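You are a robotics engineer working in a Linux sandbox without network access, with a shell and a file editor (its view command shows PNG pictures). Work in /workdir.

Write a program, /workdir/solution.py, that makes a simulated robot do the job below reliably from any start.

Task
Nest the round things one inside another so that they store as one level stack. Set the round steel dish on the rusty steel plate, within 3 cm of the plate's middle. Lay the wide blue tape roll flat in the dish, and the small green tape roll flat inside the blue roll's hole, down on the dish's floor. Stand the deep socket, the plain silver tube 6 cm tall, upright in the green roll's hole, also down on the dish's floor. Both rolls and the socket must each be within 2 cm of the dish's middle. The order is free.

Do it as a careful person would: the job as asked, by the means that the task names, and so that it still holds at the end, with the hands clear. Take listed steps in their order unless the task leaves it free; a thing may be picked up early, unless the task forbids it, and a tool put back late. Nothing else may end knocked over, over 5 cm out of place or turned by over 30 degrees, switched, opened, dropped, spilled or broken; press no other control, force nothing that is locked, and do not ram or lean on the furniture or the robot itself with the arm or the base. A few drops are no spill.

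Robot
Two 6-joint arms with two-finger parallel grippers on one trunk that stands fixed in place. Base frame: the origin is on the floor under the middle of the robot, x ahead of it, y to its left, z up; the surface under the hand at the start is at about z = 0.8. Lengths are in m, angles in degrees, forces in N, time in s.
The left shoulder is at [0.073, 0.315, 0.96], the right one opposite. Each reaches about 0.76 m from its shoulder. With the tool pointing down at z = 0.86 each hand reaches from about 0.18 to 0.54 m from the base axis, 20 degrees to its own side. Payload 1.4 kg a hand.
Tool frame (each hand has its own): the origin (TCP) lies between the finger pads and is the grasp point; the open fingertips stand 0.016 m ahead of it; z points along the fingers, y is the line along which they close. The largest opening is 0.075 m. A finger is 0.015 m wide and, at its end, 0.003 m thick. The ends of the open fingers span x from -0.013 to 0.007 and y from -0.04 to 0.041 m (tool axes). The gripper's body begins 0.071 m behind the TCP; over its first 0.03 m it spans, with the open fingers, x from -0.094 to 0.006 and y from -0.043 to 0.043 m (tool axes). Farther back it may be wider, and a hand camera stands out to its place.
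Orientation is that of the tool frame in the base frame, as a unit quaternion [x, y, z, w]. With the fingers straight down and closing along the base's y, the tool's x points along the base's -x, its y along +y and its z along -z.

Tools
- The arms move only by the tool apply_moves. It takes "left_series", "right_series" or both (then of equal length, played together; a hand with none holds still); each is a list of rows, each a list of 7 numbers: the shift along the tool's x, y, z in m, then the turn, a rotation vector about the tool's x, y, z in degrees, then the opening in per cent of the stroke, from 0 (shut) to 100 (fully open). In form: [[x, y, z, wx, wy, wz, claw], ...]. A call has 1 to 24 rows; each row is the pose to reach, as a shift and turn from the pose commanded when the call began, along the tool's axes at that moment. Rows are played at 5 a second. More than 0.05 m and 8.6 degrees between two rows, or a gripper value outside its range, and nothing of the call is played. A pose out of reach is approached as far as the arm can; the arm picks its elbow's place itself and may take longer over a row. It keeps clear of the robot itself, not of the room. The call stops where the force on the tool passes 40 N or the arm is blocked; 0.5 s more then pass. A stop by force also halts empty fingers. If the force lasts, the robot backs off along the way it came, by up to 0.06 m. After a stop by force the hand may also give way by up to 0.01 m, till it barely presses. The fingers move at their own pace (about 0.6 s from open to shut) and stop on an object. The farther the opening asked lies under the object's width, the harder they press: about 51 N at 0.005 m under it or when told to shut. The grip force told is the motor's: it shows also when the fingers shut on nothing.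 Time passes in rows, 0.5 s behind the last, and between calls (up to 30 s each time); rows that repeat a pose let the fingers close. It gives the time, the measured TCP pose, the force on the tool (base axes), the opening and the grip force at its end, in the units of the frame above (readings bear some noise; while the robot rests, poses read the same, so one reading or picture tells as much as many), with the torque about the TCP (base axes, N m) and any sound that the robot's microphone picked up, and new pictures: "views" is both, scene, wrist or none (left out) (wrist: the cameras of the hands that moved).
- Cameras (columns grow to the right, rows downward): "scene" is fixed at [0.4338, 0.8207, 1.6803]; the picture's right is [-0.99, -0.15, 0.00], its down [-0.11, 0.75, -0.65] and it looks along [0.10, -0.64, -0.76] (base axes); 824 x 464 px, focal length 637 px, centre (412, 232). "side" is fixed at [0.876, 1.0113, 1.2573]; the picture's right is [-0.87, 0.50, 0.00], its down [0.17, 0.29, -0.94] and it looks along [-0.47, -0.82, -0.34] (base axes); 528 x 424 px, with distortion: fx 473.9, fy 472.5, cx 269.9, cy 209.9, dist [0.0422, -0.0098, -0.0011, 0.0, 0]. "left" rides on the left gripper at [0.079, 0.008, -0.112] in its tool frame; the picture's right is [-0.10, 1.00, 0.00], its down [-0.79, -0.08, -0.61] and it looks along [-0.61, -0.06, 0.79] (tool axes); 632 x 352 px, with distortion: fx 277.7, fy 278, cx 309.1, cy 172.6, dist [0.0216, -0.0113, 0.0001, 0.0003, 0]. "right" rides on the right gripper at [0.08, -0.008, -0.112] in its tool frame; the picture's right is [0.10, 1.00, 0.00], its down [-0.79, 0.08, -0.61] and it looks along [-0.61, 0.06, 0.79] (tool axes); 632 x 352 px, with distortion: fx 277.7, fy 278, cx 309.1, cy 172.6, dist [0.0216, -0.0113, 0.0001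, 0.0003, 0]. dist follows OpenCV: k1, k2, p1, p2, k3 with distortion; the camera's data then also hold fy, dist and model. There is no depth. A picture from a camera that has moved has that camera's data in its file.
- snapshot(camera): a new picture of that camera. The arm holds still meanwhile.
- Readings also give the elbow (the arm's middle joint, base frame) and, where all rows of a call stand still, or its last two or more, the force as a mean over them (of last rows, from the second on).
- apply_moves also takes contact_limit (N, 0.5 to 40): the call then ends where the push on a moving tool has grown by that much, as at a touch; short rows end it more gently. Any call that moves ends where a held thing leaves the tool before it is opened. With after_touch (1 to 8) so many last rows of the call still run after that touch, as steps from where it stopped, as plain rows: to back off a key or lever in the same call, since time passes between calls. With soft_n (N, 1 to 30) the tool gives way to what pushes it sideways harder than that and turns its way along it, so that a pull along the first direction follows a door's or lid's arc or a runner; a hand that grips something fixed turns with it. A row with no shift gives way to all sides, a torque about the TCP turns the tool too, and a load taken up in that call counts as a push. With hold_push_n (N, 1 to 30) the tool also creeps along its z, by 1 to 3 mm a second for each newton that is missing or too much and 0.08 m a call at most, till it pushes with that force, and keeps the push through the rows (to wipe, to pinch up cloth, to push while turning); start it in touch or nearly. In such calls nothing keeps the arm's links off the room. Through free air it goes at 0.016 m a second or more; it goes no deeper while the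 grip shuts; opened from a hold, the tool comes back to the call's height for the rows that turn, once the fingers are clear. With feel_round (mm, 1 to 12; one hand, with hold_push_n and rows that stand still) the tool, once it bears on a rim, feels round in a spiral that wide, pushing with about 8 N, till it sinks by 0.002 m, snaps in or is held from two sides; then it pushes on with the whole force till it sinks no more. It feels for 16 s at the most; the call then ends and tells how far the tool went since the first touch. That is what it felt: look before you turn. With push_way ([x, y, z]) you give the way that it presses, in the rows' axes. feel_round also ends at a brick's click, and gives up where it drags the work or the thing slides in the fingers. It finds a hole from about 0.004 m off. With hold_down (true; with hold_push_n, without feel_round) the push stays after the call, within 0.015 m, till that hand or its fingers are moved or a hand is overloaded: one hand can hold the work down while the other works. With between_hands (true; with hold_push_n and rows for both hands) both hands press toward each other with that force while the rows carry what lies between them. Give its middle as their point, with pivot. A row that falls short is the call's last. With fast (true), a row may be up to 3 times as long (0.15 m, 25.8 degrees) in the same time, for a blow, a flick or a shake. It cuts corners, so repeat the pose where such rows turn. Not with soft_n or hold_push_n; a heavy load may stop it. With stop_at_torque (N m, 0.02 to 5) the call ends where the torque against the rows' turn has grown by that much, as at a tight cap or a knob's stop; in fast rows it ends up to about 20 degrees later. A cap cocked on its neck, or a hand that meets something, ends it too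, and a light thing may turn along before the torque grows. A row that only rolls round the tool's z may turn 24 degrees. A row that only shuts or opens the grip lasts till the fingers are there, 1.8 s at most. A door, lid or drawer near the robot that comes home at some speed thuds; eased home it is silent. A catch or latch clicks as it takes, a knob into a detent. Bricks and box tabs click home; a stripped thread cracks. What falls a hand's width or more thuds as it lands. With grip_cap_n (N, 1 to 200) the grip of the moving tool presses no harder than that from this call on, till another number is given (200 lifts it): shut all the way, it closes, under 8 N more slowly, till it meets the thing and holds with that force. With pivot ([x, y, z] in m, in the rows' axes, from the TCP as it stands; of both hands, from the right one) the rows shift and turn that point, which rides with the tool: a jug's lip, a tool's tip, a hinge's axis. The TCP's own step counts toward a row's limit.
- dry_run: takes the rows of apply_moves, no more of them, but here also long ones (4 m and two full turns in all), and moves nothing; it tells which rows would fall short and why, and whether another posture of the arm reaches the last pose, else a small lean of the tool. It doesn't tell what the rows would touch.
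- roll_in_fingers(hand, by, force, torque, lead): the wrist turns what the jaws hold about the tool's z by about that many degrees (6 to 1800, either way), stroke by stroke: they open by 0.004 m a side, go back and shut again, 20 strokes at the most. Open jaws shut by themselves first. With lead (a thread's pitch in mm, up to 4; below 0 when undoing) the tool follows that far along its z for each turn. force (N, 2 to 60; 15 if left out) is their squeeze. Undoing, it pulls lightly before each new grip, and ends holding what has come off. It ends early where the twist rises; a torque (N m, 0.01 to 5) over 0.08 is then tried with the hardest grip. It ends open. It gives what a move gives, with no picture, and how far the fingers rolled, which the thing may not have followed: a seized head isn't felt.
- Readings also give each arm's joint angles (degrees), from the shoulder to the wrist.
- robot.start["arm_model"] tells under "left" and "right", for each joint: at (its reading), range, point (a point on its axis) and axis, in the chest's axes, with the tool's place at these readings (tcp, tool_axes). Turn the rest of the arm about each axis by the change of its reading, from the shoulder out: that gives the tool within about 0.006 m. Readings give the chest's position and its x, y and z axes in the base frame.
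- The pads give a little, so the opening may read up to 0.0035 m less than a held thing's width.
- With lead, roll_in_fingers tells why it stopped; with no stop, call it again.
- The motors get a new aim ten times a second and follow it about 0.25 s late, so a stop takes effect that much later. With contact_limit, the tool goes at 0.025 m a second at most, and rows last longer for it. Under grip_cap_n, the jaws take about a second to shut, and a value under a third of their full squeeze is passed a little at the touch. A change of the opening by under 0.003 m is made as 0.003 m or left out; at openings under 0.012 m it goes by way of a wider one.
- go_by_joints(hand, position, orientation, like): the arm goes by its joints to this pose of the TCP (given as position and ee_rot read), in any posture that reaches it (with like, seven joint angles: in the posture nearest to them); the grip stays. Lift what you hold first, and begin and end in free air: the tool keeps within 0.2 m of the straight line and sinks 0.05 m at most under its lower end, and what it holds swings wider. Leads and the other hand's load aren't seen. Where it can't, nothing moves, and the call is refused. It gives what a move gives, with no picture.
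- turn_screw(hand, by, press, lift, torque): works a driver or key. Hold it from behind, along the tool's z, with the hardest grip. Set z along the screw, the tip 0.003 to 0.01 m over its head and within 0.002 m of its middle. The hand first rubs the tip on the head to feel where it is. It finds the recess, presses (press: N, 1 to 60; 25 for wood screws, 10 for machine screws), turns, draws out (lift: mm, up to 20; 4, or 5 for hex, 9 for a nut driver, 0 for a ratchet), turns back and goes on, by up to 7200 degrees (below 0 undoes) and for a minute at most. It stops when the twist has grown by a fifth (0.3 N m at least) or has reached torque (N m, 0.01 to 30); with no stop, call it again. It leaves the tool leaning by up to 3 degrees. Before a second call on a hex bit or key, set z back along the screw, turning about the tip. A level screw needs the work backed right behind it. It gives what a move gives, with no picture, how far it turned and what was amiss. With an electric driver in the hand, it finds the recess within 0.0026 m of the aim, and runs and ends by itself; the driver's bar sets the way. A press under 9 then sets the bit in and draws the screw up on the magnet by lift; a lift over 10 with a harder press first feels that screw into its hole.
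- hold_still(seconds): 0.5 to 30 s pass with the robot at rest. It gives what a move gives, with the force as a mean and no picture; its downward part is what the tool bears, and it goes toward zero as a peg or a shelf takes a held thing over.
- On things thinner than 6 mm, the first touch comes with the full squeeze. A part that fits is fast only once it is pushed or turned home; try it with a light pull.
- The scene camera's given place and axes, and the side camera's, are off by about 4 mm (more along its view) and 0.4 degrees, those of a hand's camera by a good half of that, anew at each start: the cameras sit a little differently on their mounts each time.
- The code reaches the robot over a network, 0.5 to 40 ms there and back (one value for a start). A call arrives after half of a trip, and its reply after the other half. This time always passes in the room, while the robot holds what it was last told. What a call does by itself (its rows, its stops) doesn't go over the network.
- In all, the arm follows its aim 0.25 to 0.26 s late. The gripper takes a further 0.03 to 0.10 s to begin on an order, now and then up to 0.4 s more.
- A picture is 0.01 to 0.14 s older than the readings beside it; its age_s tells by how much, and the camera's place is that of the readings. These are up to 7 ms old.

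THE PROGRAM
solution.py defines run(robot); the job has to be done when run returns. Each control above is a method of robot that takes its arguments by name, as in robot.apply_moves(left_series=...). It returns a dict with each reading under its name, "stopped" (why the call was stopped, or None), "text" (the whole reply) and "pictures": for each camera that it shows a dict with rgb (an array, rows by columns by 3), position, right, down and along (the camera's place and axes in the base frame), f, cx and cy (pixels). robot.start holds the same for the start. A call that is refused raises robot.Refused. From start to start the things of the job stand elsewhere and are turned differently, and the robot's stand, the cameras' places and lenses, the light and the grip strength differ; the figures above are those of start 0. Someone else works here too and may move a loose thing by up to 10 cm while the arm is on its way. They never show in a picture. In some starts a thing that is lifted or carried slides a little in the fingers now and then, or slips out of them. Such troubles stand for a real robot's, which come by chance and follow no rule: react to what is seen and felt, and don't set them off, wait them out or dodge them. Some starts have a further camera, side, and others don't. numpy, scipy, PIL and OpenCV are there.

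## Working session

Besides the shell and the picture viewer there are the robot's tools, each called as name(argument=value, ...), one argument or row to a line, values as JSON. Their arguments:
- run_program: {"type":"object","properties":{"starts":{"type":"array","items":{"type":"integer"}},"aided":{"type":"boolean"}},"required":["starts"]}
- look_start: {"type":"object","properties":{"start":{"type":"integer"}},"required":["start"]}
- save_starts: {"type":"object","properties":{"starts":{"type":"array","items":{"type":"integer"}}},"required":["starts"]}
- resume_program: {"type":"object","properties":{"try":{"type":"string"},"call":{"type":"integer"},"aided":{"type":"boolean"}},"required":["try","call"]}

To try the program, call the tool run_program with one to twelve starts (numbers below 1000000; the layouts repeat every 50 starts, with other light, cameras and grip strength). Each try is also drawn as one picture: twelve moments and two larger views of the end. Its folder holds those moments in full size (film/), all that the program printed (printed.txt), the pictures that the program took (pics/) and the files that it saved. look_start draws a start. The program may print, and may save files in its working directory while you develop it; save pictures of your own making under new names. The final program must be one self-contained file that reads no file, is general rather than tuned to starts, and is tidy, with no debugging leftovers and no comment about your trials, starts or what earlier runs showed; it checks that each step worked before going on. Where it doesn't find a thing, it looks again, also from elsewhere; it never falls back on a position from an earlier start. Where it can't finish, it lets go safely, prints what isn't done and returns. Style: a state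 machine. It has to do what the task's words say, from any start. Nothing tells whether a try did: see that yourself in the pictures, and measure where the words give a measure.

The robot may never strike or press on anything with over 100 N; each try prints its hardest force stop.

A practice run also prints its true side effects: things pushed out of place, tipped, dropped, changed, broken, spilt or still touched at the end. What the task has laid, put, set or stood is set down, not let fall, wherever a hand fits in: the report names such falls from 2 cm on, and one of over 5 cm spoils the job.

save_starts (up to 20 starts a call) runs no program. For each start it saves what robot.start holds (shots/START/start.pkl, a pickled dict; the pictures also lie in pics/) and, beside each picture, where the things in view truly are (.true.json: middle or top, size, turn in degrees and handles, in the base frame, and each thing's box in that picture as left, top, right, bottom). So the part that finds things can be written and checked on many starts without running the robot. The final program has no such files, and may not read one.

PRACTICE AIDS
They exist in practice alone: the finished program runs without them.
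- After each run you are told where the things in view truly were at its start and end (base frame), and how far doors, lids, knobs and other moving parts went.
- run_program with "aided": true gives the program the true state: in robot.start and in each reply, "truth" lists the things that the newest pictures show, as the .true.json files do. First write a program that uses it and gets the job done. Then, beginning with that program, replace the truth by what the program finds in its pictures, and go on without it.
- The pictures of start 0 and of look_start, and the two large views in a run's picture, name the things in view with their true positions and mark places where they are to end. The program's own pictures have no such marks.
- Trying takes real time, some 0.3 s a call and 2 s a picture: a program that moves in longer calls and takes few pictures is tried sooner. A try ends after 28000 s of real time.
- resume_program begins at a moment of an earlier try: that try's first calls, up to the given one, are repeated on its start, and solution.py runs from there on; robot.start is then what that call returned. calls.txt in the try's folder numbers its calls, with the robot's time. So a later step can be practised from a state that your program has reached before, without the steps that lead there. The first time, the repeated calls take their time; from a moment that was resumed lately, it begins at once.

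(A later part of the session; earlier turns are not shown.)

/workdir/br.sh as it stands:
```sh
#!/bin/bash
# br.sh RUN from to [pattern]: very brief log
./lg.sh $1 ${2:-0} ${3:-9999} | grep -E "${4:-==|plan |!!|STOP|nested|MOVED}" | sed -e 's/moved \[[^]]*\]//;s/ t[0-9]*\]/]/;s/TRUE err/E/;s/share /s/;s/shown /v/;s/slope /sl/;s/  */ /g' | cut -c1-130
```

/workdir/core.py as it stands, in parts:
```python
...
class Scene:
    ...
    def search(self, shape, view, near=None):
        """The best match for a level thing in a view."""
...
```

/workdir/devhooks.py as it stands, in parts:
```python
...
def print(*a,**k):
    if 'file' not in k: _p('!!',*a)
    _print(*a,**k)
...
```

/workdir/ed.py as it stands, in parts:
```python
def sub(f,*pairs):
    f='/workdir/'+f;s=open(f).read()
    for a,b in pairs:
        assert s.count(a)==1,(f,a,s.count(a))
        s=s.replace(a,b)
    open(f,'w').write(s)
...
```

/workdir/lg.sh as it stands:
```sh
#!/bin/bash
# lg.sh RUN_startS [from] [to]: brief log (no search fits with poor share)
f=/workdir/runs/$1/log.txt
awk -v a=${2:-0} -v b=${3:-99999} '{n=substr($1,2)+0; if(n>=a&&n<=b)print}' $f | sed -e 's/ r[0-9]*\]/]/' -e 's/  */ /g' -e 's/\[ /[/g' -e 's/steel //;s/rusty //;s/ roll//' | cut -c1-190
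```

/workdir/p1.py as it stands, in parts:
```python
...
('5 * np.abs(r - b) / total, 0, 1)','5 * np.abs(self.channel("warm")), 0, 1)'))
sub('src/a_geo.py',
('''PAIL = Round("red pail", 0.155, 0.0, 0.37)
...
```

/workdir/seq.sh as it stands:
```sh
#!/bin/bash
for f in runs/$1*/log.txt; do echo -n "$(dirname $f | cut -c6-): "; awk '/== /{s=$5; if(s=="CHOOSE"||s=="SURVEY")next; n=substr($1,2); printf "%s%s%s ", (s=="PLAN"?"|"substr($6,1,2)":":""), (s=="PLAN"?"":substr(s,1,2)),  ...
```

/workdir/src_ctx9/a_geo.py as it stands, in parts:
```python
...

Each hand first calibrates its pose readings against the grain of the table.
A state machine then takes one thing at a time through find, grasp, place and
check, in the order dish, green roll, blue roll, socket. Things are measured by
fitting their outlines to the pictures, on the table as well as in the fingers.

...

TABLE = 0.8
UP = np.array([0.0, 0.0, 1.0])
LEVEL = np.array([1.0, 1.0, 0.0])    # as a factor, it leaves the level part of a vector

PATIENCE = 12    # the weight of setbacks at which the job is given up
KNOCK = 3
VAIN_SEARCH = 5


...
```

run_program(
  starts=[600,603,604,606,608,612,614,617,623,625,627,628],
  aided=true,
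)

```text
start 600: the program ran to its end; ended at 443 s after 214 calls; force stops 0; side effects: none; picture: runs/032_start600/film.png
truly, at the start (base frame, m): steel parts dish middle [0.593, 0.346, 0.821], turned -159.0 degrees; steel plate middle [0.568, -0.032, 0.806], turned 57.0 degrees; masking tape middle [0.469, -0.299, 0.812], turned -59.0 degrees; insulating tape middle [0.755, 0.196, 0.809], turned -165.0 degrees; deep socket middle [0.768, 0.065, 0.994], turned -90.0 degrees; drift punch middle [0.725, -0.178, 0.976], turned -70.0 degrees; red pail middle [0.724, -0.45, 0.98], turned -90.0 degrees; ball bearing race middle [0.71, -0.118, 0.97], turned -90.0 degrees; rusty 11 mm combination wrench middle [0.768, -0.195, 0.968], turned -2.0 degrees; 9 mm combination wrench middle [0.763, -0.165, 0.968], turned -10.0 degrees; rusty 11 mm combination wrench middle [0.703, 0.002, 0.968], turned -88.0 degrees; spark plug box middle [0.807, -0.179, 0.986], turned -60.0 degrees; steel case lid middle [0.767, -0.068, 0.961], turned to -0.0 degrees (shut 0.0, open 100.0); 3/8 in combination wrench middle [0.72, 0.001, 0.975], turned -76.0 degrees
truly, at the end (base frame, m): steel parts dish middle [0.569, -0.036, 0.833], turned 152.0 degrees; steel plate middle [0.568, -0.032, 0.806], turned 57.0 degrees; masking tape middle [0.569, -0.039, 0.838], turned -42.0 degrees; insulating tape middle [0.567, -0.036, 0.835], turned 165.0 degrees; deep socket middle [0.564, -0.037, 0.856], turned -88.0 degrees
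truly, parts that move: steel case lid turns from 0 (shut) to 100 (open) degrees: -0 at the start, -0 to -0 on the way, -0 at the end
All four things are nested on the plate.

start 603: the program ran to its end; ended at 374 s after 189 calls; force stops 0; side effects: none; picture: runs/032_start603/film.png
truly, at the start (base frame, m): steel parts dish middle [0.425, 0.348, 0.821], turned -172.0 degrees; steel plate middle [0.449, 0.07, 0.806], turned -164.0 degrees; masking tape middle [0.423, -0.152, 0.812], turned 152.0 degrees; insulating tape middle [0.669, 0.226, 0.809], turned -59.0 degrees; deep socket middle [0.718, 0.115, 0.994], turned -90.0 degrees; red pail middle [0.674, -0.4, 0.98], turned -90.0 degrees; drift punch middle [0.675, -0.128, 0.976], turned -70.0 degrees; pail handle middle [0.628, -0.531, 1.023], turned to -0.0 degrees (shut 0.0, open 237.0); ball bearing race middle [0.66, -0.068, 0.97], turned -90.0 degrees; rusty 11 mm combination wrench middle [0.718, -0.145, 0.968], turned -2.0 degrees; rusty 11 mm combination wrench middle [0.653, 0.052, 0.968], turned -88.0 degrees; 9 mm combination wrench middle [0.713, -0.115, 0.968], turned -10.0 degrees; 3/8 in combination wrench middle [0.67, 0.051, 0.975], turned -76.0 degrees; 10 mm combination wrench middle [0.685, 0.061, 0.968], turned -94.0 degrees; spark plug box middle [0.757, -0.129, 0.986], turned -60.0 degrees; rivet tin middle [0.72, 0.05, 0.982], turned -82.0 degrees
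truly, at the end (base frame, m): steel parts dish middle [0.449, 0.067, 0.833], turned 160.0 degrees; steel plate middle [0.449, 0.07, 0.806], turned -164.0 degrees; masking tape middle [0.449, 0.071, 0.838], turned 178.0 degrees; insulating tape middle [0.449, 0.065, 0.835], turned -61.0 degrees; deep socket middle [0.451, 0.065, 0.856], turned -98.0 degrees; pail handle middle [0.628, -0.531, 1.023], turned to -0.0 degrees (shut 0.0, open 237.0); red pail middle [0.674, -0.4, 0.98], turned -90.0 degrees
truly, parts that move: pail handle turns from 0 (shut) to 237 (open) degrees: -0 at the start, -0 to -0 on the way, -0 at the end; steel case lid turns from 0 (shut) to 100 (open) degrees: -0 at the start, -0 to -0 on the way, -0 at the end
All four things are nested on the plate.

start 604: the program ran to its end; ended at 378 s after 190 calls; force stops 0; side effects: none; picture: runs/032_start604/film.png
truly, at the start (base frame, m): steel parts dish middle [0.436, 0.223, 0.821], turned 98.0 degrees; steel plate middle [0.419, -0.06, 0.806], turned -179.0 degrees; masking tape middle [0.424, -0.257, 0.812], turned 58.0 degrees; insulating tape middle [0.683, 0.269, 0.809], turned -6.0 degrees; deep socket middle [0.718, 0.065, 0.994], turned -90.0 degrees; drift punch middle [0.675, -0.178, 0.976], turned -70.0 degrees; red pail middle [0.674, -0.45, 0.98], turned -90.0 degrees; ball bearing race middle [0.66, -0.118, 0.97], turned -90.0 degrees; rusty 11 mm combination wrench middle [0.718, -0.195, 0.968], turned -2.0 degrees; 9 mm combination wrench middle [0.713, -0.165, 0.968], turned -10.0 degrees; pail handle middle [0.628, -0.581, 1.023], turned to -0.0 degrees (shut 0.0, open 237.0); spark plug box middle [0.757, -0.179, 0.986], turned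 -60.0 degrees; steel tool case middle [0.717, -0.068, 0.881], turned -90.0 degrees; rusty 11 mm combination wrench middle [0.653, 0.002, 0.968], turned -88.0 degrees; steel case lid middle [0.717, -0.068, 0.961], turned to -0.0 degrees (shut 0.0, open 100.0); 3/8 in combination wrench middle [0.67, 0.001, 0.975], turned -76.0 degrees
truly, at the end (base frame, m): steel parts dish middle [0.423, -0.061, 0.833], turned 71.0 degrees; steel plate middle [0.419, -0.06, 0.806], turned -179.0 degrees; masking tape middle [0.425, -0.059, 0.838], turned 94.0 degrees; insulating tape middle [0.425, -0.061, 0.835], turned -46.0 degrees; deep socket middle [0.425, -0.063, 0.856], turned -113.0 degrees; pail handle middle [0.628, -0.581, 1.023], turned to -0.0 degrees (shut 0.0, open 237.0); red pail middle [0.674, -0.45, 0.98], turned -90.0 degrees
truly, parts that move: pail handle turns from 0 (shut) to 237 (open) degrees: -0 at the start, -0 to -0 on the way, -0 at the end; steel case lid turns from 0 (shut) to 100 (open) degrees: -0 at the start, -0 to -0 on the way, -0 at the end
All four things are nested on the plate.

start 606: the program ran to its end; ended at 387 s after 201 calls; force stops 0; side effects: none; picture: runs/032_start606/film.png
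truly, at the start (base frame, m): steel parts dish middle [0.36, 0.412, 0.821], turned 0.0 degrees; steel plate middle [0.371, 0.053, 0.806], turned -60.0 degrees; masking tape middle [0.33, -0.161, 0.812], turned -3.0 degrees; insulating tape middle [0.75, 0.268, 0.809], turned 63.0 degrees; deep socket middle [0.668, 0.165, 0.994], turned -90.0 degrees; rusty 11 mm combination wrench middle [0.603, 0.102, 0.968], turned -88.0 degrees; 3/8 in combination wrench middle [0.62, 0.101, 0.975], turned -76.0 degrees; 10 mm combination wrench middle [0.635, 0.111, 0.968], turned -94.0 degrees; red pail middle [0.624, -0.35, 0.98], turned -90.0 degrees; rivet tin middle [0.67, 0.1, 0.982], turned -82.0 degrees; steel tool case middle [0.667, 0.032, 0.881], turned -90.0 degrees; steel case lid middle [0.667, 0.032, 0.961], turned to -0.0 degrees (shut 0.0, open 100.0); ball bearing race middle [0.61, -0.018, 0.97], turned -90.0 degrees; drift punch middle [0.625, -0.078, 0.976], turned -70.0 degrees; rusty 11 mm combination wrench middle [0.668, -0.095, 0.968], turned -2.0 degrees; perforated steel strip middle [0.702, -0.391, 1.027], turned -92.0 degrees
truly, at the end (base frame, m): steel parts dish middle [0.373, 0.052, 0.833], turned -77.0 degrees; steel plate middle [0.371, 0.053, 0.806], turned -60.0 degrees; masking tape middle [0.371, 0.055, 0.838], turned 26.0 degrees; insulating tape middle [0.373, 0.051, 0.835], turned 17.0 degrees; deep socket middle [0.374, 0.051, 0.856], turned -109.0 degrees; red pail middle [0.624, -0.35, 0.98], turned -90.0 degrees; perforated steel strip middle [0.702, -0.391, 1.027], turned -92.0 degrees
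truly, parts that move: steel case lid turns from 0 (shut) to 100 (open) degrees: -0 at the start, -0 to -0 on the way, -0 at the end; pail handle turns from 0 (shut) to 237 (open) degrees: -0 at the start, -0 to -0 on the way, -0 at the end
All four things are nested on the plate.

start 608: the program ran to its end; ended at 365 s after 183 calls; force stops 0; side effects: none; picture: runs/032_start608/film.png
truly, at the start (base frame, m): steel parts dish middle [0.434, 0.258, 0.821], turned 40.0 degrees; steel plate middle [0.458, -0.041, 0.806], turned -126.0 degrees; masking tape middle [0.407, -0.27, 0.812], turned 163.0 degrees; insulating tape middle [0.629, 0.273, 0.809], turned -34.0 degrees; deep socket middle [0.718, 0.115, 0.994], turned -90.0 degrees; red pail middle [0.674, -0.4, 0.98], turned -90.0 degrees; bit brace middle [0.708, -0.365, 0.963], turned 32.0 degrees; drift punch middle [0.675, -0.128, 0.976], turned -70.0 degrees; pail handle middle [0.628, -0.531, 1.023], turned to -0.0 degrees (shut 0.0, open 237.0); ball bearing race middle [0.66, -0.068, 0.97], turned -90.0 degrees; screw jack middle [0.715, -0.478, 0.921], turned -90.0 degrees; rusty 11 mm combination wrench middle [0.653, 0.052, 0.968], turned -88.0 degrees; rusty 11 mm combination wrench middle [0.718, -0.145, 0.968], turned -2.0 degrees; 9 mm combination wrench middle [0.713, -0.115, 0.968], turned -10.0 degrees; 3/8 in combination wrench middle [0.67, 0.051, 0.975], turned -76.0 degrees; 10 mm combination wrench middle [0.685, 0.061, 0.968], turned -94.0 degrees
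truly, at the end (base frame, m): steel parts dish middle [0.459, -0.041, 0.833], turned 9.0 degrees; steel plate middle [0.458, -0.041, 0.806], turned -126.0 degrees; masking tape middle [0.458, -0.038, 0.838], turned -158.0 degrees; insulating tape middle [0.463, -0.043, 0.835], turned -70.0 degrees; deep socket middle [0.465, -0.044, 0.856], turned -109.0 degrees; pail handle middle [0.628, -0.531, 1.023], turned to -0.0 degrees (shut 0.0, open 237.0); red pail middle [0.674, -0.4, 0.98], turned -90.0 degrees; bit brace middle [0.708, -0.365, 0.963], turned 32.0 degrees
truly, parts that move: pail handle turns from 0 (shut) to 237 (open) degrees: -0 at the start, -0 to -0 on the way, -0 at the end; steel case lid turns from 0 (shut) to 100 (open) degrees: -0 at the start, -0 to -0 on the way, -0 at the end
All four things are nested on the plate.

start 612: the program ran to its end; ended at 402 s after 207 calls; force stops 0; side effects: none; picture: runs/032_start612/film.png
truly, at the start (base frame, m): steel parts dish middle [0.432, 0.33, 0.821], turned 153.0 degrees; steel plate middle [0.342, 0.087, 0.806], turned 160.0 degrees; masking tape middle [0.323, -0.137, 0.812], turned -108.0 degrees; insulating tape middle [0.699, 0.201, 0.809], turned 170.0 degrees; deep socket middle [0.618, 0.115, 0.994], turned -90.0 degrees; drift punch middle [0.575, -0.128, 0.976], turned -70.0 degrees; ball bearing race middle [0.56, -0.068, 0.97], turned -90.0 degrees; rusty 11 mm combination wrench middle [0.618, -0.145, 0.968], turned -2.0 degrees; red pail middle [0.574, -0.4, 0.98], turned -90.0 degrees; 9 mm combination wrench middle [0.613, -0.115, 0.968], turned -10.0 degrees; rusty 11 mm combination wrench middle [0.553, 0.052, 0.968], turned -88.0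 degrees; spark plug box middle [0.657, -0.129, 0.986], turned -60.0 degrees; steel tool case middle [0.617, -0.018, 0.881], turned -90.0 degrees; 10 mm combination wrench middle [0.585, 0.061, 0.968], turned -94.0 degrees; 3/8 in combination wrench middle [0.57, 0.051, 0.975], turned -76.0 degrees; steel case lid middle [0.617, -0.018, 0.961], turned to -0.0 degrees (shut 0.0, open 100.0)
truly, at the end (base frame, m): steel parts dish middle [0.345, 0.083, 0.833], turned 95.0 degrees; steel plate middle [0.342, 0.087, 0.806], turned 160.0 degrees; masking tape middle [0.342, 0.084, 0.838], turned -74.0 degrees; insulating tape middle [0.347, 0.082, 0.835], turned 136.0 degrees; deep socket middle [0.348, 0.08, 0.856], turned -110.0 degrees; pail handle middle [0.528, -0.531, 1.023], turned to -0.0 degrees (shut 0.0, open 237.0); red pail middle [0.574, -0.4, 0.98], turned -90.0 degrees; drift punch middle [0.575, -0.128, 0.976], turned -70.0 degrees
truly, parts that move: steel case lid turns from 0 (shut) to 100 (open) degrees: -0 at the start, -0 to -0 on the way, -0 at the end; pail handle turns from 0 (shut) to 237 (open) degrees: -0 at the start, -0 to -0 on the way, -0 at the end
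All four things are nested on the plate.

start 614: the program ran to its end; ended at 414 s after 211 calls; force stops 0; side effects: none; picture: runs/032_start614/film.png
truly, at the start (base frame, m): steel parts dish middle [0.459, 0.335, 0.821], turned -155.0 degrees; steel plate middle [0.408, 0.001, 0.806], turned -130.0 degrees; masking tape middle [0.403, -0.255, 0.812], turned 64.0 degrees; insulating tape middle [0.732, 0.264, 0.809], turned 124.0 degrees; deep socket middle [0.718, 0.065, 0.994], turned -90.0 degrees; drift punch middle [0.675, -0.178, 0.976], turned -70.0 degrees; red pail middle [0.674, -0.45, 0.98], turned -90.0 degrees; ball bearing race middle [0.66, -0.118, 0.97], turned -90.0 degrees; rusty 11 mm combination wrench middle [0.718, -0.195, 0.968], turned -2.0 degrees; 9 mm combination wrench middle [0.713, -0.165, 0.968], turned -10.0 degrees; pail handle middle [0.628, -0.581, 1.023], turned to -0.0 degrees (shut 0.0, open 237.0); spark plug box middle [0.757, -0.179, 0.986], turned -60.0 degrees; steel case lid middle [0.717, -0.068, 0.961], turned to -0.0 degrees (shut 0.0, open 100.0); rusty 11 mm combination wrench middle [0.653, 0.002, 0.968], turned -88.0 degrees; 3/8 in combination wrench middle [0.67, 0.001, 0.975], turned -76.0 degrees; perforated steel strip middle [0.752, -0.491, 1.027], turned -92.0 degrees
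truly, at the end (base frame, m): steel parts dish middle [0.41, 0.001, 0.833], turned 170.0 degrees; steel plate middle [0.408, 0.001, 0.806], turned -130.0 degrees; masking tape middle [0.412, 0.0, 0.838], turned 88.0 degrees; insulating tape middle [0.409, 0.002, 0.835], turned 96.0 degrees; deep socket middle [0.408, 0.001, 0.856], turned -108.0 degrees; pail handle middle [0.628, -0.581, 1.023], turned to -0.0 degrees (shut 0.0, open 237.0); red pail middle [0.674, -0.45, 0.98], turned -90.0 degrees
truly, parts that move: pail handle turns from 0 (shut) to 237 (open) degrees: -0 at the start, -0 to -0 on the way, -0 at the end; steel case lid turns from 0 (shut) to 100 (open) degrees: -0 at the start, -0 to -0 on the way, -0 at the end
grasp: the left arm stopped: stopped in row 6 (left hand): the held thing left the tool; the commanded pose is now the measured one
All four things are nested on the plate.

start 617: the program ran to its end; ended at 432 s after 204 calls; force stops 0; side effects: none; picture: runs/032_start617/film.png
truly, at the start (base frame, m): steel parts dish middle [0.48, 0.269, 0.821], turned -28.0 degrees; steel plate middle [0.566, -0.082, 0.806], turned 171.0 degrees; masking tape middle [0.482, -0.282, 0.812], turned -77.0 degrees; insulating tape middle [0.687, 0.325, 0.809], turned 156.0 degrees; deep socket middle [0.768, 0.065, 0.994], turned -90.0 degrees; drift punch middle [0.725, -0.178, 0.976], turned -70.0 degrees; red pail middle [0.724, -0.45, 0.98], turned -90.0 degrees; ball bearing race middle [0.71, -0.118, 0.97], turned -90.0 degrees; rusty 11 mm combination wrench middle [0.768, -0.195, 0.968], turned -2.0 degrees; 9 mm combination wrench middle [0.763, -0.165, 0.968], turned -10.0 degrees; rusty 11 mm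 combination wrench middle [0.703, 0.002, 0.968], turned -88.0 degrees; steel tool case middle [0.767, -0.068, 0.881], turned -90.0 degrees; spark plug box middle [0.807, -0.179, 0.986], turned -60.0 degrees; steel case lid middle [0.767, -0.068, 0.961], turned to -0.0 degrees (shut 0.0, open 100.0); 3/8 in combination wrench middle [0.72, 0.001, 0.975], turned -76.0 degrees; 10 mm combination wrench middle [0.735, 0.011, 0.968], turned -94.0 degrees
truly, at the end (base frame, m): steel parts dish middle [0.566, -0.089, 0.833], turned -86.0 degrees; steel plate middle [0.566, -0.082, 0.806], turned 171.0 degrees; masking tape middle [0.565, -0.09, 0.838], turned -52.0 degrees; insulating tape middle [0.566, -0.095, 0.835], turned 115.0 degrees; deep socket middle [0.565, -0.093, 0.856], turned -97.0 degrees
truly, parts that move: steel case lid turns from 0 (shut) to 100 (open) degrees: -0 at the start, -0 to -0 on the way, -0 at the end; pail handle turns from 0 (shut) to 237 (open) degrees: -0 at the start, -0 to -0 on the way, -0 at the end
All four things are nested on the plate.

start 623: the program ran to its end; ended at 395 s after 202 calls; force stops 0; side effects: none; picture: runs/032_start623/film.png
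truly, at the start (base frame, m): steel parts dish middle [0.54, 0.419, 0.821], turned 83.0 degrees; steel plate middle [0.367, 0.158, 0.806], turned -33.0 degrees; masking tape middle [0.356, -0.185, 0.812], turned -168.0 degrees; insulating tape middle [0.719, 0.26, 0.809], turned 16.0 degrees; deep socket middle [0.668, 0.165, 0.994], turned -90.0 degrees; red pail middle [0.624, -0.35, 0.98], turned -90.0 degrees; pail handle middle [0.578, -0.481, 1.023], turned to -0.0 degrees (shut 0.0, open 237.0); drift punch middle [0.625, -0.078, 0.976], turned -70.0 degrees; rusty 11 mm combination wrench middle [0.668, -0.095, 0.968], turned -2.0 degrees; ball bearing race middle [0.61, -0.018, 0.97], turned -90.0 degrees; perforated steel strip middle [0.702, -0.391, 1.027], turned -92.0 degrees; 9 mm combination wrench middle [0.663, -0.065, 0.968], turned -10.0 degrees
truly, at the end (base frame, m): steel parts dish middle [0.363, 0.156, 0.833], turned 42.0 degrees; steel plate middle [0.367, 0.158, 0.806], turned -33.0 degrees; masking tape middle [0.361, 0.157, 0.838], turned -108.0 degrees; insulating tape middle [0.364, 0.155, 0.835], turned -12.0 degrees; deep socket middle [0.362, 0.156, 0.856], turned -97.0 degrees; pail handle middle [0.578, -0.481, 1.023], turned to -0.0 degrees (shut 0.0, open 237.0); red pail middle [0.624, -0.35, 0.98], turned -90.0 degrees; perforated steel strip middle [0.702, -0.391, 1.027], turned -92.0 degrees
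truly, parts that move: pail handle turns from 0 (shut) to 237 (open) degrees: -0 at the start, -0 to -0 on the way, -0 at the end; steel case lid turns from 0 (shut) to 100 (open) degrees: -0 at the start, -0 to -0 on the way, -0 at the end
All four things are nested on the plate.

start 625: the program ran to its end; ended at 379 s after 190 calls; force stops 0; side effects: none; picture: runs/032_start625/film.png
truly, at the start (base frame, m): steel parts dish middle [0.386, 0.338, 0.821], turned 10.0 degrees; steel plate middle [0.445, 0.031, 0.806], turned 100.0 degrees; masking tape middle [0.292, -0.106, 0.812], turned 163.0 degrees; insulating tape middle [0.545, 0.375, 0.809], turned -99.0 degrees; deep socket middle [0.618, 0.115, 0.994], turned -90.0 degrees; drift punch middle [0.575, -0.128, 0.976], turned -70.0 degrees; ball bearing race middle [0.56, -0.068, 0.97], turned -90.0 degrees; bit brace middle [0.608, -0.365, 0.963], turned 32.0 degrees; rusty 11 mm combination wrench middle [0.618, -0.145, 0.968], turned -2.0 degrees; 9 mm combination wrench middle [0.613, -0.115, 0.968], turned -10.0 degrees; red pail middle [0.574, -0.4, 0.98], turned -90.0 degrees; spark plug box middle [0.657, -0.129, 0.986], turned -60.0 degrees; rusty 11 mm combination wrench middle [0.553, 0.052, 0.968], turned -88.0 degrees; 10 mm combination wrench middle [0.585, 0.061, 0.968], turned -94.0 degrees; 3/8 in combination wrench middle [0.57, 0.051, 0.975], turned -76.0 degrees; steel case lid middle [0.617, -0.018, 0.961], turned to -0.0 degrees (shut 0.0, open 100.0)
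truly, at the end (base frame, m): steel parts dish middle [0.445, 0.034, 0.833], turned -48.0 degrees; steel plate middle [0.445, 0.031, 0.806], turned 100.0 degrees; masking tape middle [0.444, 0.032, 0.838], turned -178.0 degrees; insulating tape middle [0.448, 0.035, 0.835], turned -106.0 degrees; deep socket middle [0.449, 0.036, 0.856], turned -74.0 degrees; pail handle middle [0.528, -0.531, 1.023], turned to -0.0 degrees (shut 0.0, open 237.0); red pail middle [0.574, -0.4, 0.98], turned -90.0 degrees; bit brace middle [0.608, -0.365, 0.963], turned 32.0 degrees; screw jack middle [0.615, -0.478, 0.921], turned -90.0 degrees; perforated steel strip middle [0.652, -0.441, 1.027], turned -92.0 degrees; drift punch middle [0.575, -0.128, 0.976], turned -70.0 degrees; flat file middle [0.684, -0.366, 0.998], turned -92.0 degrees
truly, parts that move: steel case lid turns from 0 (shut) to 100 (open) degrees: -0 at the start, -0 to -0 on the way, -0 at the end; pail handle turns from 0 (shut) to 237 (open) degrees: -0 at the start, -0 to -0 on the way, -0 at the end
All four things are nested on the plate.

start 627: the program ran to its end; ended at 354 s after 178 calls; force stops 0; side effects: none; picture: runs/032_start627/film.png
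truly, at the start (base frame, m): steel parts dish middle [0.456, 0.333, 0.821], turned 7.0 degrees; steel plate middle [0.432, 0.125, 0.806], turned -123.0 degrees; masking tape middle [0.376, -0.203, 0.812], turned -92.0 degrees; insulating tape middle [0.666, 0.292, 0.809], turned -111.0 degrees; deep socket middle [0.668, 0.165, 0.994], turned -90.0 degrees; red pail middle [0.624, -0.35, 0.98], turned -90.0 degrees; pail handle middle [0.578, -0.481, 1.023], turned to -0.0 degrees (shut 0.0, open 237.0); drift punch middle [0.625, -0.078, 0.976], turned -70.0 degrees; rusty 11 mm combination wrench middle [0.668, -0.095, 0.968], turned -2.0 degrees; ball bearing race middle [0.61, -0.018, 0.97], turned -90.0 degrees; 9 mm combination wrench middle [0.663, -0.065, 0.968], turned -10.0 degrees
truly, at the end (base frame, m): steel parts dish middle [0.378, 0.05, 0.833], turned -31.0 degrees; steel plate middle [0.379, 0.051, 0.806], turned -123.0 degrees; masking tape middle [0.377, 0.051, 0.838], turned -59.0 degrees; insulating tape middle [0.382, 0.048, 0.835], turned -147.0 degrees; deep socket middle [0.382, 0.047, 0.856], turned -107.0 degrees; pail handle middle [0.578, -0.481, 1.023], turned to -0.0 degrees (shut 0.0, open 237.0); red pail middle [0.624, -0.35, 0.98], turned -90.0 degrees
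truly, parts that move: pail handle turns from 0 (shut) to 237 (open) degrees: -0 at the start, -0 to -0 on the way, -0 at the end; steel case lid turns from 0 (shut) to 100 (open) degrees: -0 at the start, -0 to -0 on the way, -0 at the end
All four things are nested on the plate.

start 628: the program ran to its end; ended at 496 s after 251 calls; force stops 0; side effects: none; picture: runs/032_start628/film.png
truly, at the start (base frame, m): steel parts dish middle [0.411, 0.288, 0.821], turned 88.0 degrees; steel plate middle [0.397, 0.064, 0.806], turned -68.0 degrees; masking tape middle [0.489, -0.204, 0.812], turned -180.0 degrees; insulating tape middle [0.582, 0.143, 0.809], turned -90.0 degrees; deep socket middle [0.668, 0.065, 0.994], turned -90.0 degrees; drift punch middle [0.625, -0.178, 0.976], turned -70.0 degrees; red pail middle [0.624, -0.45, 0.98], turned -90.0 degrees; ball bearing race middle [0.61, -0.118, 0.97], turned -90.0 degrees; 3/8 in combination wrench middle [0.62, 0.001, 0.975], turned -76.0 degrees; 10 mm combination wrench middle [0.635, 0.011, 0.968], turned -94.0 degrees; rusty 11 mm combination wrench middle [0.668, -0.195, 0.968], turned -2.0 degrees; 9 mm combination wrench middle [0.663, -0.165, 0.968], turned -10.0 degrees; pail handle middle [0.578, -0.581, 1.023], turned to -0.0 degrees (shut 0.0, open 237.0); rivet tin middle [0.67, 0.0, 0.982], turned -82.0 degrees; spark plug box middle [0.707, -0.179, 0.986], turned -60.0 degrees; steel case lid middle [0.667, -0.068, 0.961], turned to -0.0 degrees (shut 0.0, open 100.0)
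truly, at the end (base frame, m): steel parts dish middle [0.401, 0.058, 0.833], turned 58.0 degrees; steel plate middle [0.397, 0.064, 0.806], turned -68.0 degrees; masking tape middle [0.399, 0.061, 0.838], turned -159.0 degrees; insulating tape middle [0.403, 0.056, 0.835], turned -84.0 degrees; deep socket middle [0.402, 0.058, 0.856], turned -149.0 degrees; pail handle middle [0.578, -0.581, 1.023], turned to -0.0 degrees (shut 0.0, open 237.0); red pail middle [0.624, -0.45, 0.98], turned -90.0 degrees; drift punch middle [0.625, -0.178, 0.976], turned -70.0 degrees
truly, parts that move: pail handle turns from 0 (shut) to 237 (open) degrees: -0 at the start, -0 to -0 on the way, -0 at the end; steel case lid turns from 0 (shut) to 100 (open) degrees: -0 at the start, -0 to -0 on the way, -0 at the end
place: the left arm stopped: stopped in row 12 (left hand): the held thing left the tool; the commanded pose is now the measured one
grasp: the left arm stopped: stopped in row 6 (left hand): the held thing left the tool; the commanded pose is now the measured one
place: the left arm stopped: stopped in row 12 (left hand): the held thing left the tool; the commanded pose is now the measured one
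All four things are nested on the plate.
```

```bash
cd /workdir && ./seq.sh 032 | cut -c1-220; ./br.sh 032_start628 90 251 "==|!!|MOVED|plan " | cut -c1-110 | head -70
```

```text
032_start600: ns |st: GR PL CH |gr: DR <M roll> <M roll> <M roll> |gr: GR PL CH |bl: GR PL CH |so: GR PL CH |so: GR PL CH FI 
032_start603: ns |st: GR PL SE63 PL CH |gr: GR PL CH |bl: GR PL CH |so: GR PL CH |so: GR PL CH FI 
032_start604: ns <M roll> |st: GR PL SE60 PL CH |gr: GR PL CH |bl: GR PL CH |so: GR PL CH |so: GR PL CH FI 
032_start606: ns |st: GR PL SE60 PL CH |gr: DR <M roll> <M roll> <M roll> |gr: GR PL CH |bl: GR PL CH |so: GR PL CH |so: GR PL CH FI 
032_start608: ns |st: GR PL CH |gr: GR PL CH |bl: GR PL CH |so: GR PL CH |so: GR PL CH FI 
032_start612: <M dish> |st: GR PL SE63 PL CH |gr: DR <M roll> <M roll> <M roll> |gr: GR PL CH |bl: GR PL CH |so: GR PL CH |so: GR PL CH FI 
032_start614: ns |st: GR PL CH |gr: DR |gr: GR PL CH |bl: GR PL CH |so: GR RE149 CH |so: GR PL CH |so: GR PL CH FI 
032_start617: ns |st: GR PL CH |gr: GR PL CH |bl: GR PL CH |so: GR PL CH |so: GR PL CH FI 
032_start623: ns |st: GR PL SE62 PL CH |gr: DR <M roll> <M roll> <M roll> |gr: GR PL CH |bl: GR PL CH |so: GR PL CH |so: GR PL CH FI 
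032_start625: ns |st: GR PL SE64 PL CH |gr: GR PL CH |bl: GR PL CH |so: GR PL CH |so: GR PL CH FI 
032_start627: ns <M plate> <M plate> |st: GR PL CH |gr: GR PL CH |bl: GR PL CH |so: GR PL CH |so: GR PL CH FI 
032_start628: ns |st: GR PL RE54 CH |st: GR PL SE77 PL CH |gr: DR |gr: GR PL CH |bl: GR PL CH |so: GR RE165 CH |so: GR PL RE189 CH |so: GR |so: GR PL CH |so: GR PL CH FI 
[91] == CHOOSE dish
[91] == PLAN green
[94] == DRAG green
[103] == CHOOSE green
[103] == PLAN green
[105] plan left cost 4.8 tilt 25 spot None q [12.6 43.5 81.6 30.8 76.2 -25.2]
[105] == GRASP green
[112] == PLACE green
[124] == CHECK green
[126] == CHOOSE green
[126] == PLAN blue
[129] plan right cost 3.1 tilt 15 spot None q [17.7 34.4 94.6 36. 84.6 -15.4]
[129] == GRASP blue
[137] == PLACE blue
[150] == CHECK blue
[152] == CHOOSE blue
[152] == PLAN socket
[157] plan left cost 6.2 tilt 66 spot [589.6 200. ] q [20.7 38.2 65.5 8.3 88. 0. ]
[157] == GRASP socket
[165] !! grasp: the left arm stopped: stopped in row 6 (left hand): the held thing left the tool; the commande
[165] == RECOVER socket
[168] == CHECK socket
[171] == CHOOSE socket
[171] == PLAN socket
[174] plan left cost 6.1 tilt 66 spot [589.6 200. ] q [20.6 37.4 66.8 7.9 87.9 0. ]
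[174] == GRASP socket
[187] == PLACE socket
[189] !! place: the left arm stopped: stopped in row 12 (left hand): the held thing left the tool; the command
[189] == RECOVER socket
[192] == CHECK socket
[194] == CHOOSE socket
[194] == PLAN socket
[201] plan left cost 9.0 tilt 40 spot [464.6 350. ] q [-1.7 29. 118.4 -8.3 53.6 -34.6]
[201] == GRASP socket
[203] == CHOOSE socket
[203] == PLAN socket
[207] plan left cost 9.0 tilt 40 spot [464.6 350. ] q [-1.7 28.9 118.4 -8.3 53.5 -34.7]
[207] == GRASP socket
[214] == PLACE socket
[225] == CHECK socket
[227] == CHOOSE socket
[227] == PLAN socket
[229] plan left cost 1.6 tilt 15 spot None q [-8. 29.5 96.6 37.2 87.8 1.8]
[229] == GRASP socket
[236] == PLACE socket
[248] == CHECK socket
[250] == CHOOSE socket
[250] == FINISH socket
[251] !! All four things are nested on the plate.
```

```bash
cd /workdir && cat > mv.py <<'EOF'
import glob,re,collections
c=collections.Counter()
for f in sorted(glob.glob('runs/0[12-3][0-9]_start*/log.txt')):
    st='';seen=set()
    for l in open(f):
        m=re.search(r'== (\w+) ?(.*)',l)
        if m: st=m.group(1)+' '+m.group(2).strip()
        m=re.search(r'MOVED (.*?) \[',l)
        if m and not st.startswith('DRAG') and m.group(1) not in seen: c[m.group(1),st]+=1;seen.add(m.group(1))
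for k,v in sorted(c.items()): print(v,k)
EOF
python mv.py
```

```text
1 ('blue roll', 'GRASP blue roll')
1 ('blue roll', 'GRASP steel dish')
16 ('blue roll', 'SURVEY ')
3 ('green roll', 'GRASP green roll')
1 ('green roll', 'PLAN green roll')
4 ('rusty plate', 'SURVEY ')
1 ('socket', 'CHECK socket')
5 ('socket', 'GRASP socket')
3 ('socket', 'PLACE socket')
1 ('socket', 'PLAN socket')
5 ('socket', 'SURVEY ')
12 ('steel dish', 'SURVEY ')
```

```bash
cd /workdir && for f in runs/0[1-3][0-9]_start*/log.txt; do awk -v f=$f '/==/{st=$5} /MOVED socket/&&st=="SURVEY"{print f,$0; exit}' $f; done | sed 's/  */ /g' | cut -c1-170; for f in $(for f in runs/0[1-3][0-9]_start*/log.txt; do awk -v f=$f '/==/{st=$5} /MOVED socket/&&st=="SURVEY"{print f; exit}' $f; done); do tail -1 $f | cut -c1-100; done
```

```text
runs/022_start107/log.txt [52 t113 r70] MOVED socket [669. 66. 994.] [ 665. 66. 1017.] yaw -88.0 -89.0 tilt 2
runs/022_start50/log.txt [53 t115 r61] MOVED socket [768. 65. 994.] [ 761. 67. 1025.] yaw -90.0 -90.0 tilt 2
runs/022_start51/log.txt [52 t112 r74] MOVED socket [718. 65. 994.] [ 715. 66. 1035.] yaw -89.0 -89.0 tilt 2
runs/022_start56/log.txt [51 t112 r65] MOVED socket [668. 165. 994.] [ 665. 166. 1026.] yaw -90.0 -81.0 tilt 1
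runs/022_start60/log.txt [51 t114 r69] MOVED socket [619. 117. 994.] [ 616. 118. 1020.] yaw -81.0 -81.0 tilt 2
[78 t168 r93] !! drop 2 exit [ 0.  0. 58.] tilt 70 w 0.0224 h 26 -> [0.693, 0.072, 0.976] -91.0 91
[55 t118 r62] !! drop 0 exit [-7.  0. 58.] tilt 86 w 0.0231 h 35 -> [0.801, 0.072, 0.976] -91.0 90
[82 t174 r104] !! drop 2 exit [ 0.  0. 58.] tilt 74 w 0.0223 h 45 -> [0.743, 0.072, 0.976] -93.0 91
[76 t167 r91] !! drop 2 exit [ 0.  0. 58.] tilt 66 w 0.0224 h 45 -> [0.696, 0.174, 0.976] -89.0 91
[75 t164 r89] !! drop 2 exit [ 0.  0. 58.] tilt 66 w 0.0223 h 28 -> [0.651, 0.118, 0.976] -93.0 90
```

```bash
cd /workdir && cat > e3.py <<'EOF'
from ed import *
sub('src/a_geo.py',
("against the grain of the table.","against the grain of the bench."),
("to the pictures, on the table as well","to the pictures, on the bench as well"),
("TABLE = 0.8\n","TABLE = 0.8    # the height of the bench's top\n"),
("PATIENCE = 12    # the weight of setbacks at which the job is given up\nKNOCK = 3\nVAIN_SEARCH = 5\n",
 "PATIENCE = 12      # the weight of setbacks at which the job is given up\nKNOCK = 3          # the weight of running into something\nVAIN_SEARCH = 5    # the weight of a search that finds nothing\n"))
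EOF
PYTHONPATH=. python e3.py && ./build.sh && wc -l solution.py && python -c "import solution" && awk 'length>120' solution.py | wc -l; grep -nE "open\(|pickle|truth|time\.|print\(|TODO|debug" solution.py; python -m pyflakes solution.py 2>&1 | head; grep -n "#" solution.py | grep -v -- "----" | sed 's/.*#/#/' | cut -c1-130
```

```text
1820 solution.py
0
911:        """Repeats a move till it ends near enough. The joints stick and slip, so less is asked each time."""
1331:                print(f"{state.name.lower()}: {trouble}")
1336:        print("Not in place: " + ", ".join(left) if left else "All four things are nested on the plate.")
python3.13: No module named pyflakes
# the height of the bench's top
# as a factor, it leaves the level part of a vector
# the weight of setbacks at which the job is given up
# the weight of running into something
# the weight of a search that finds nothing
# low for an edge that is often not to be seen
# the socket on its side, from its middle
# the camera and its arm
# of the visible outline that lies on edges of the picture
# of the outline that is visible
# from the guess, in units of the spread
# all plans lie the same way round
# the posture in which the tool's place reads true
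# by which each joint trails its aim
# of each joint, with its link held out level
# of each joint, from one move to the next
# the fingers' place as the camera sees it
# the held shape and its pose in the tool frame
# the middle of a finger's pad, in the tool frame
# in the thing's frame
# of what the fingers close on
# on the way in
# on letting go
# from the grasp to the pose above it, in base axes
# from where each belongs
# what the things in the box stand on
# the depth of the bench in front of the box
# the dish's contents in its frame, while its own pose is unknown
# whether the socket has left the box
# of planning for each thing
# the turn about the thing's axis at which it is taken
# where it is set down for a new grasp, if not in its nest
# at setting it down
# whether the last setback came close to the box
# the pose that the last close look did not bear out
# the arm whose camera last measured each thing
# a setback or a refused call; whatever it is, the hand has to be freed
# to be safe
```

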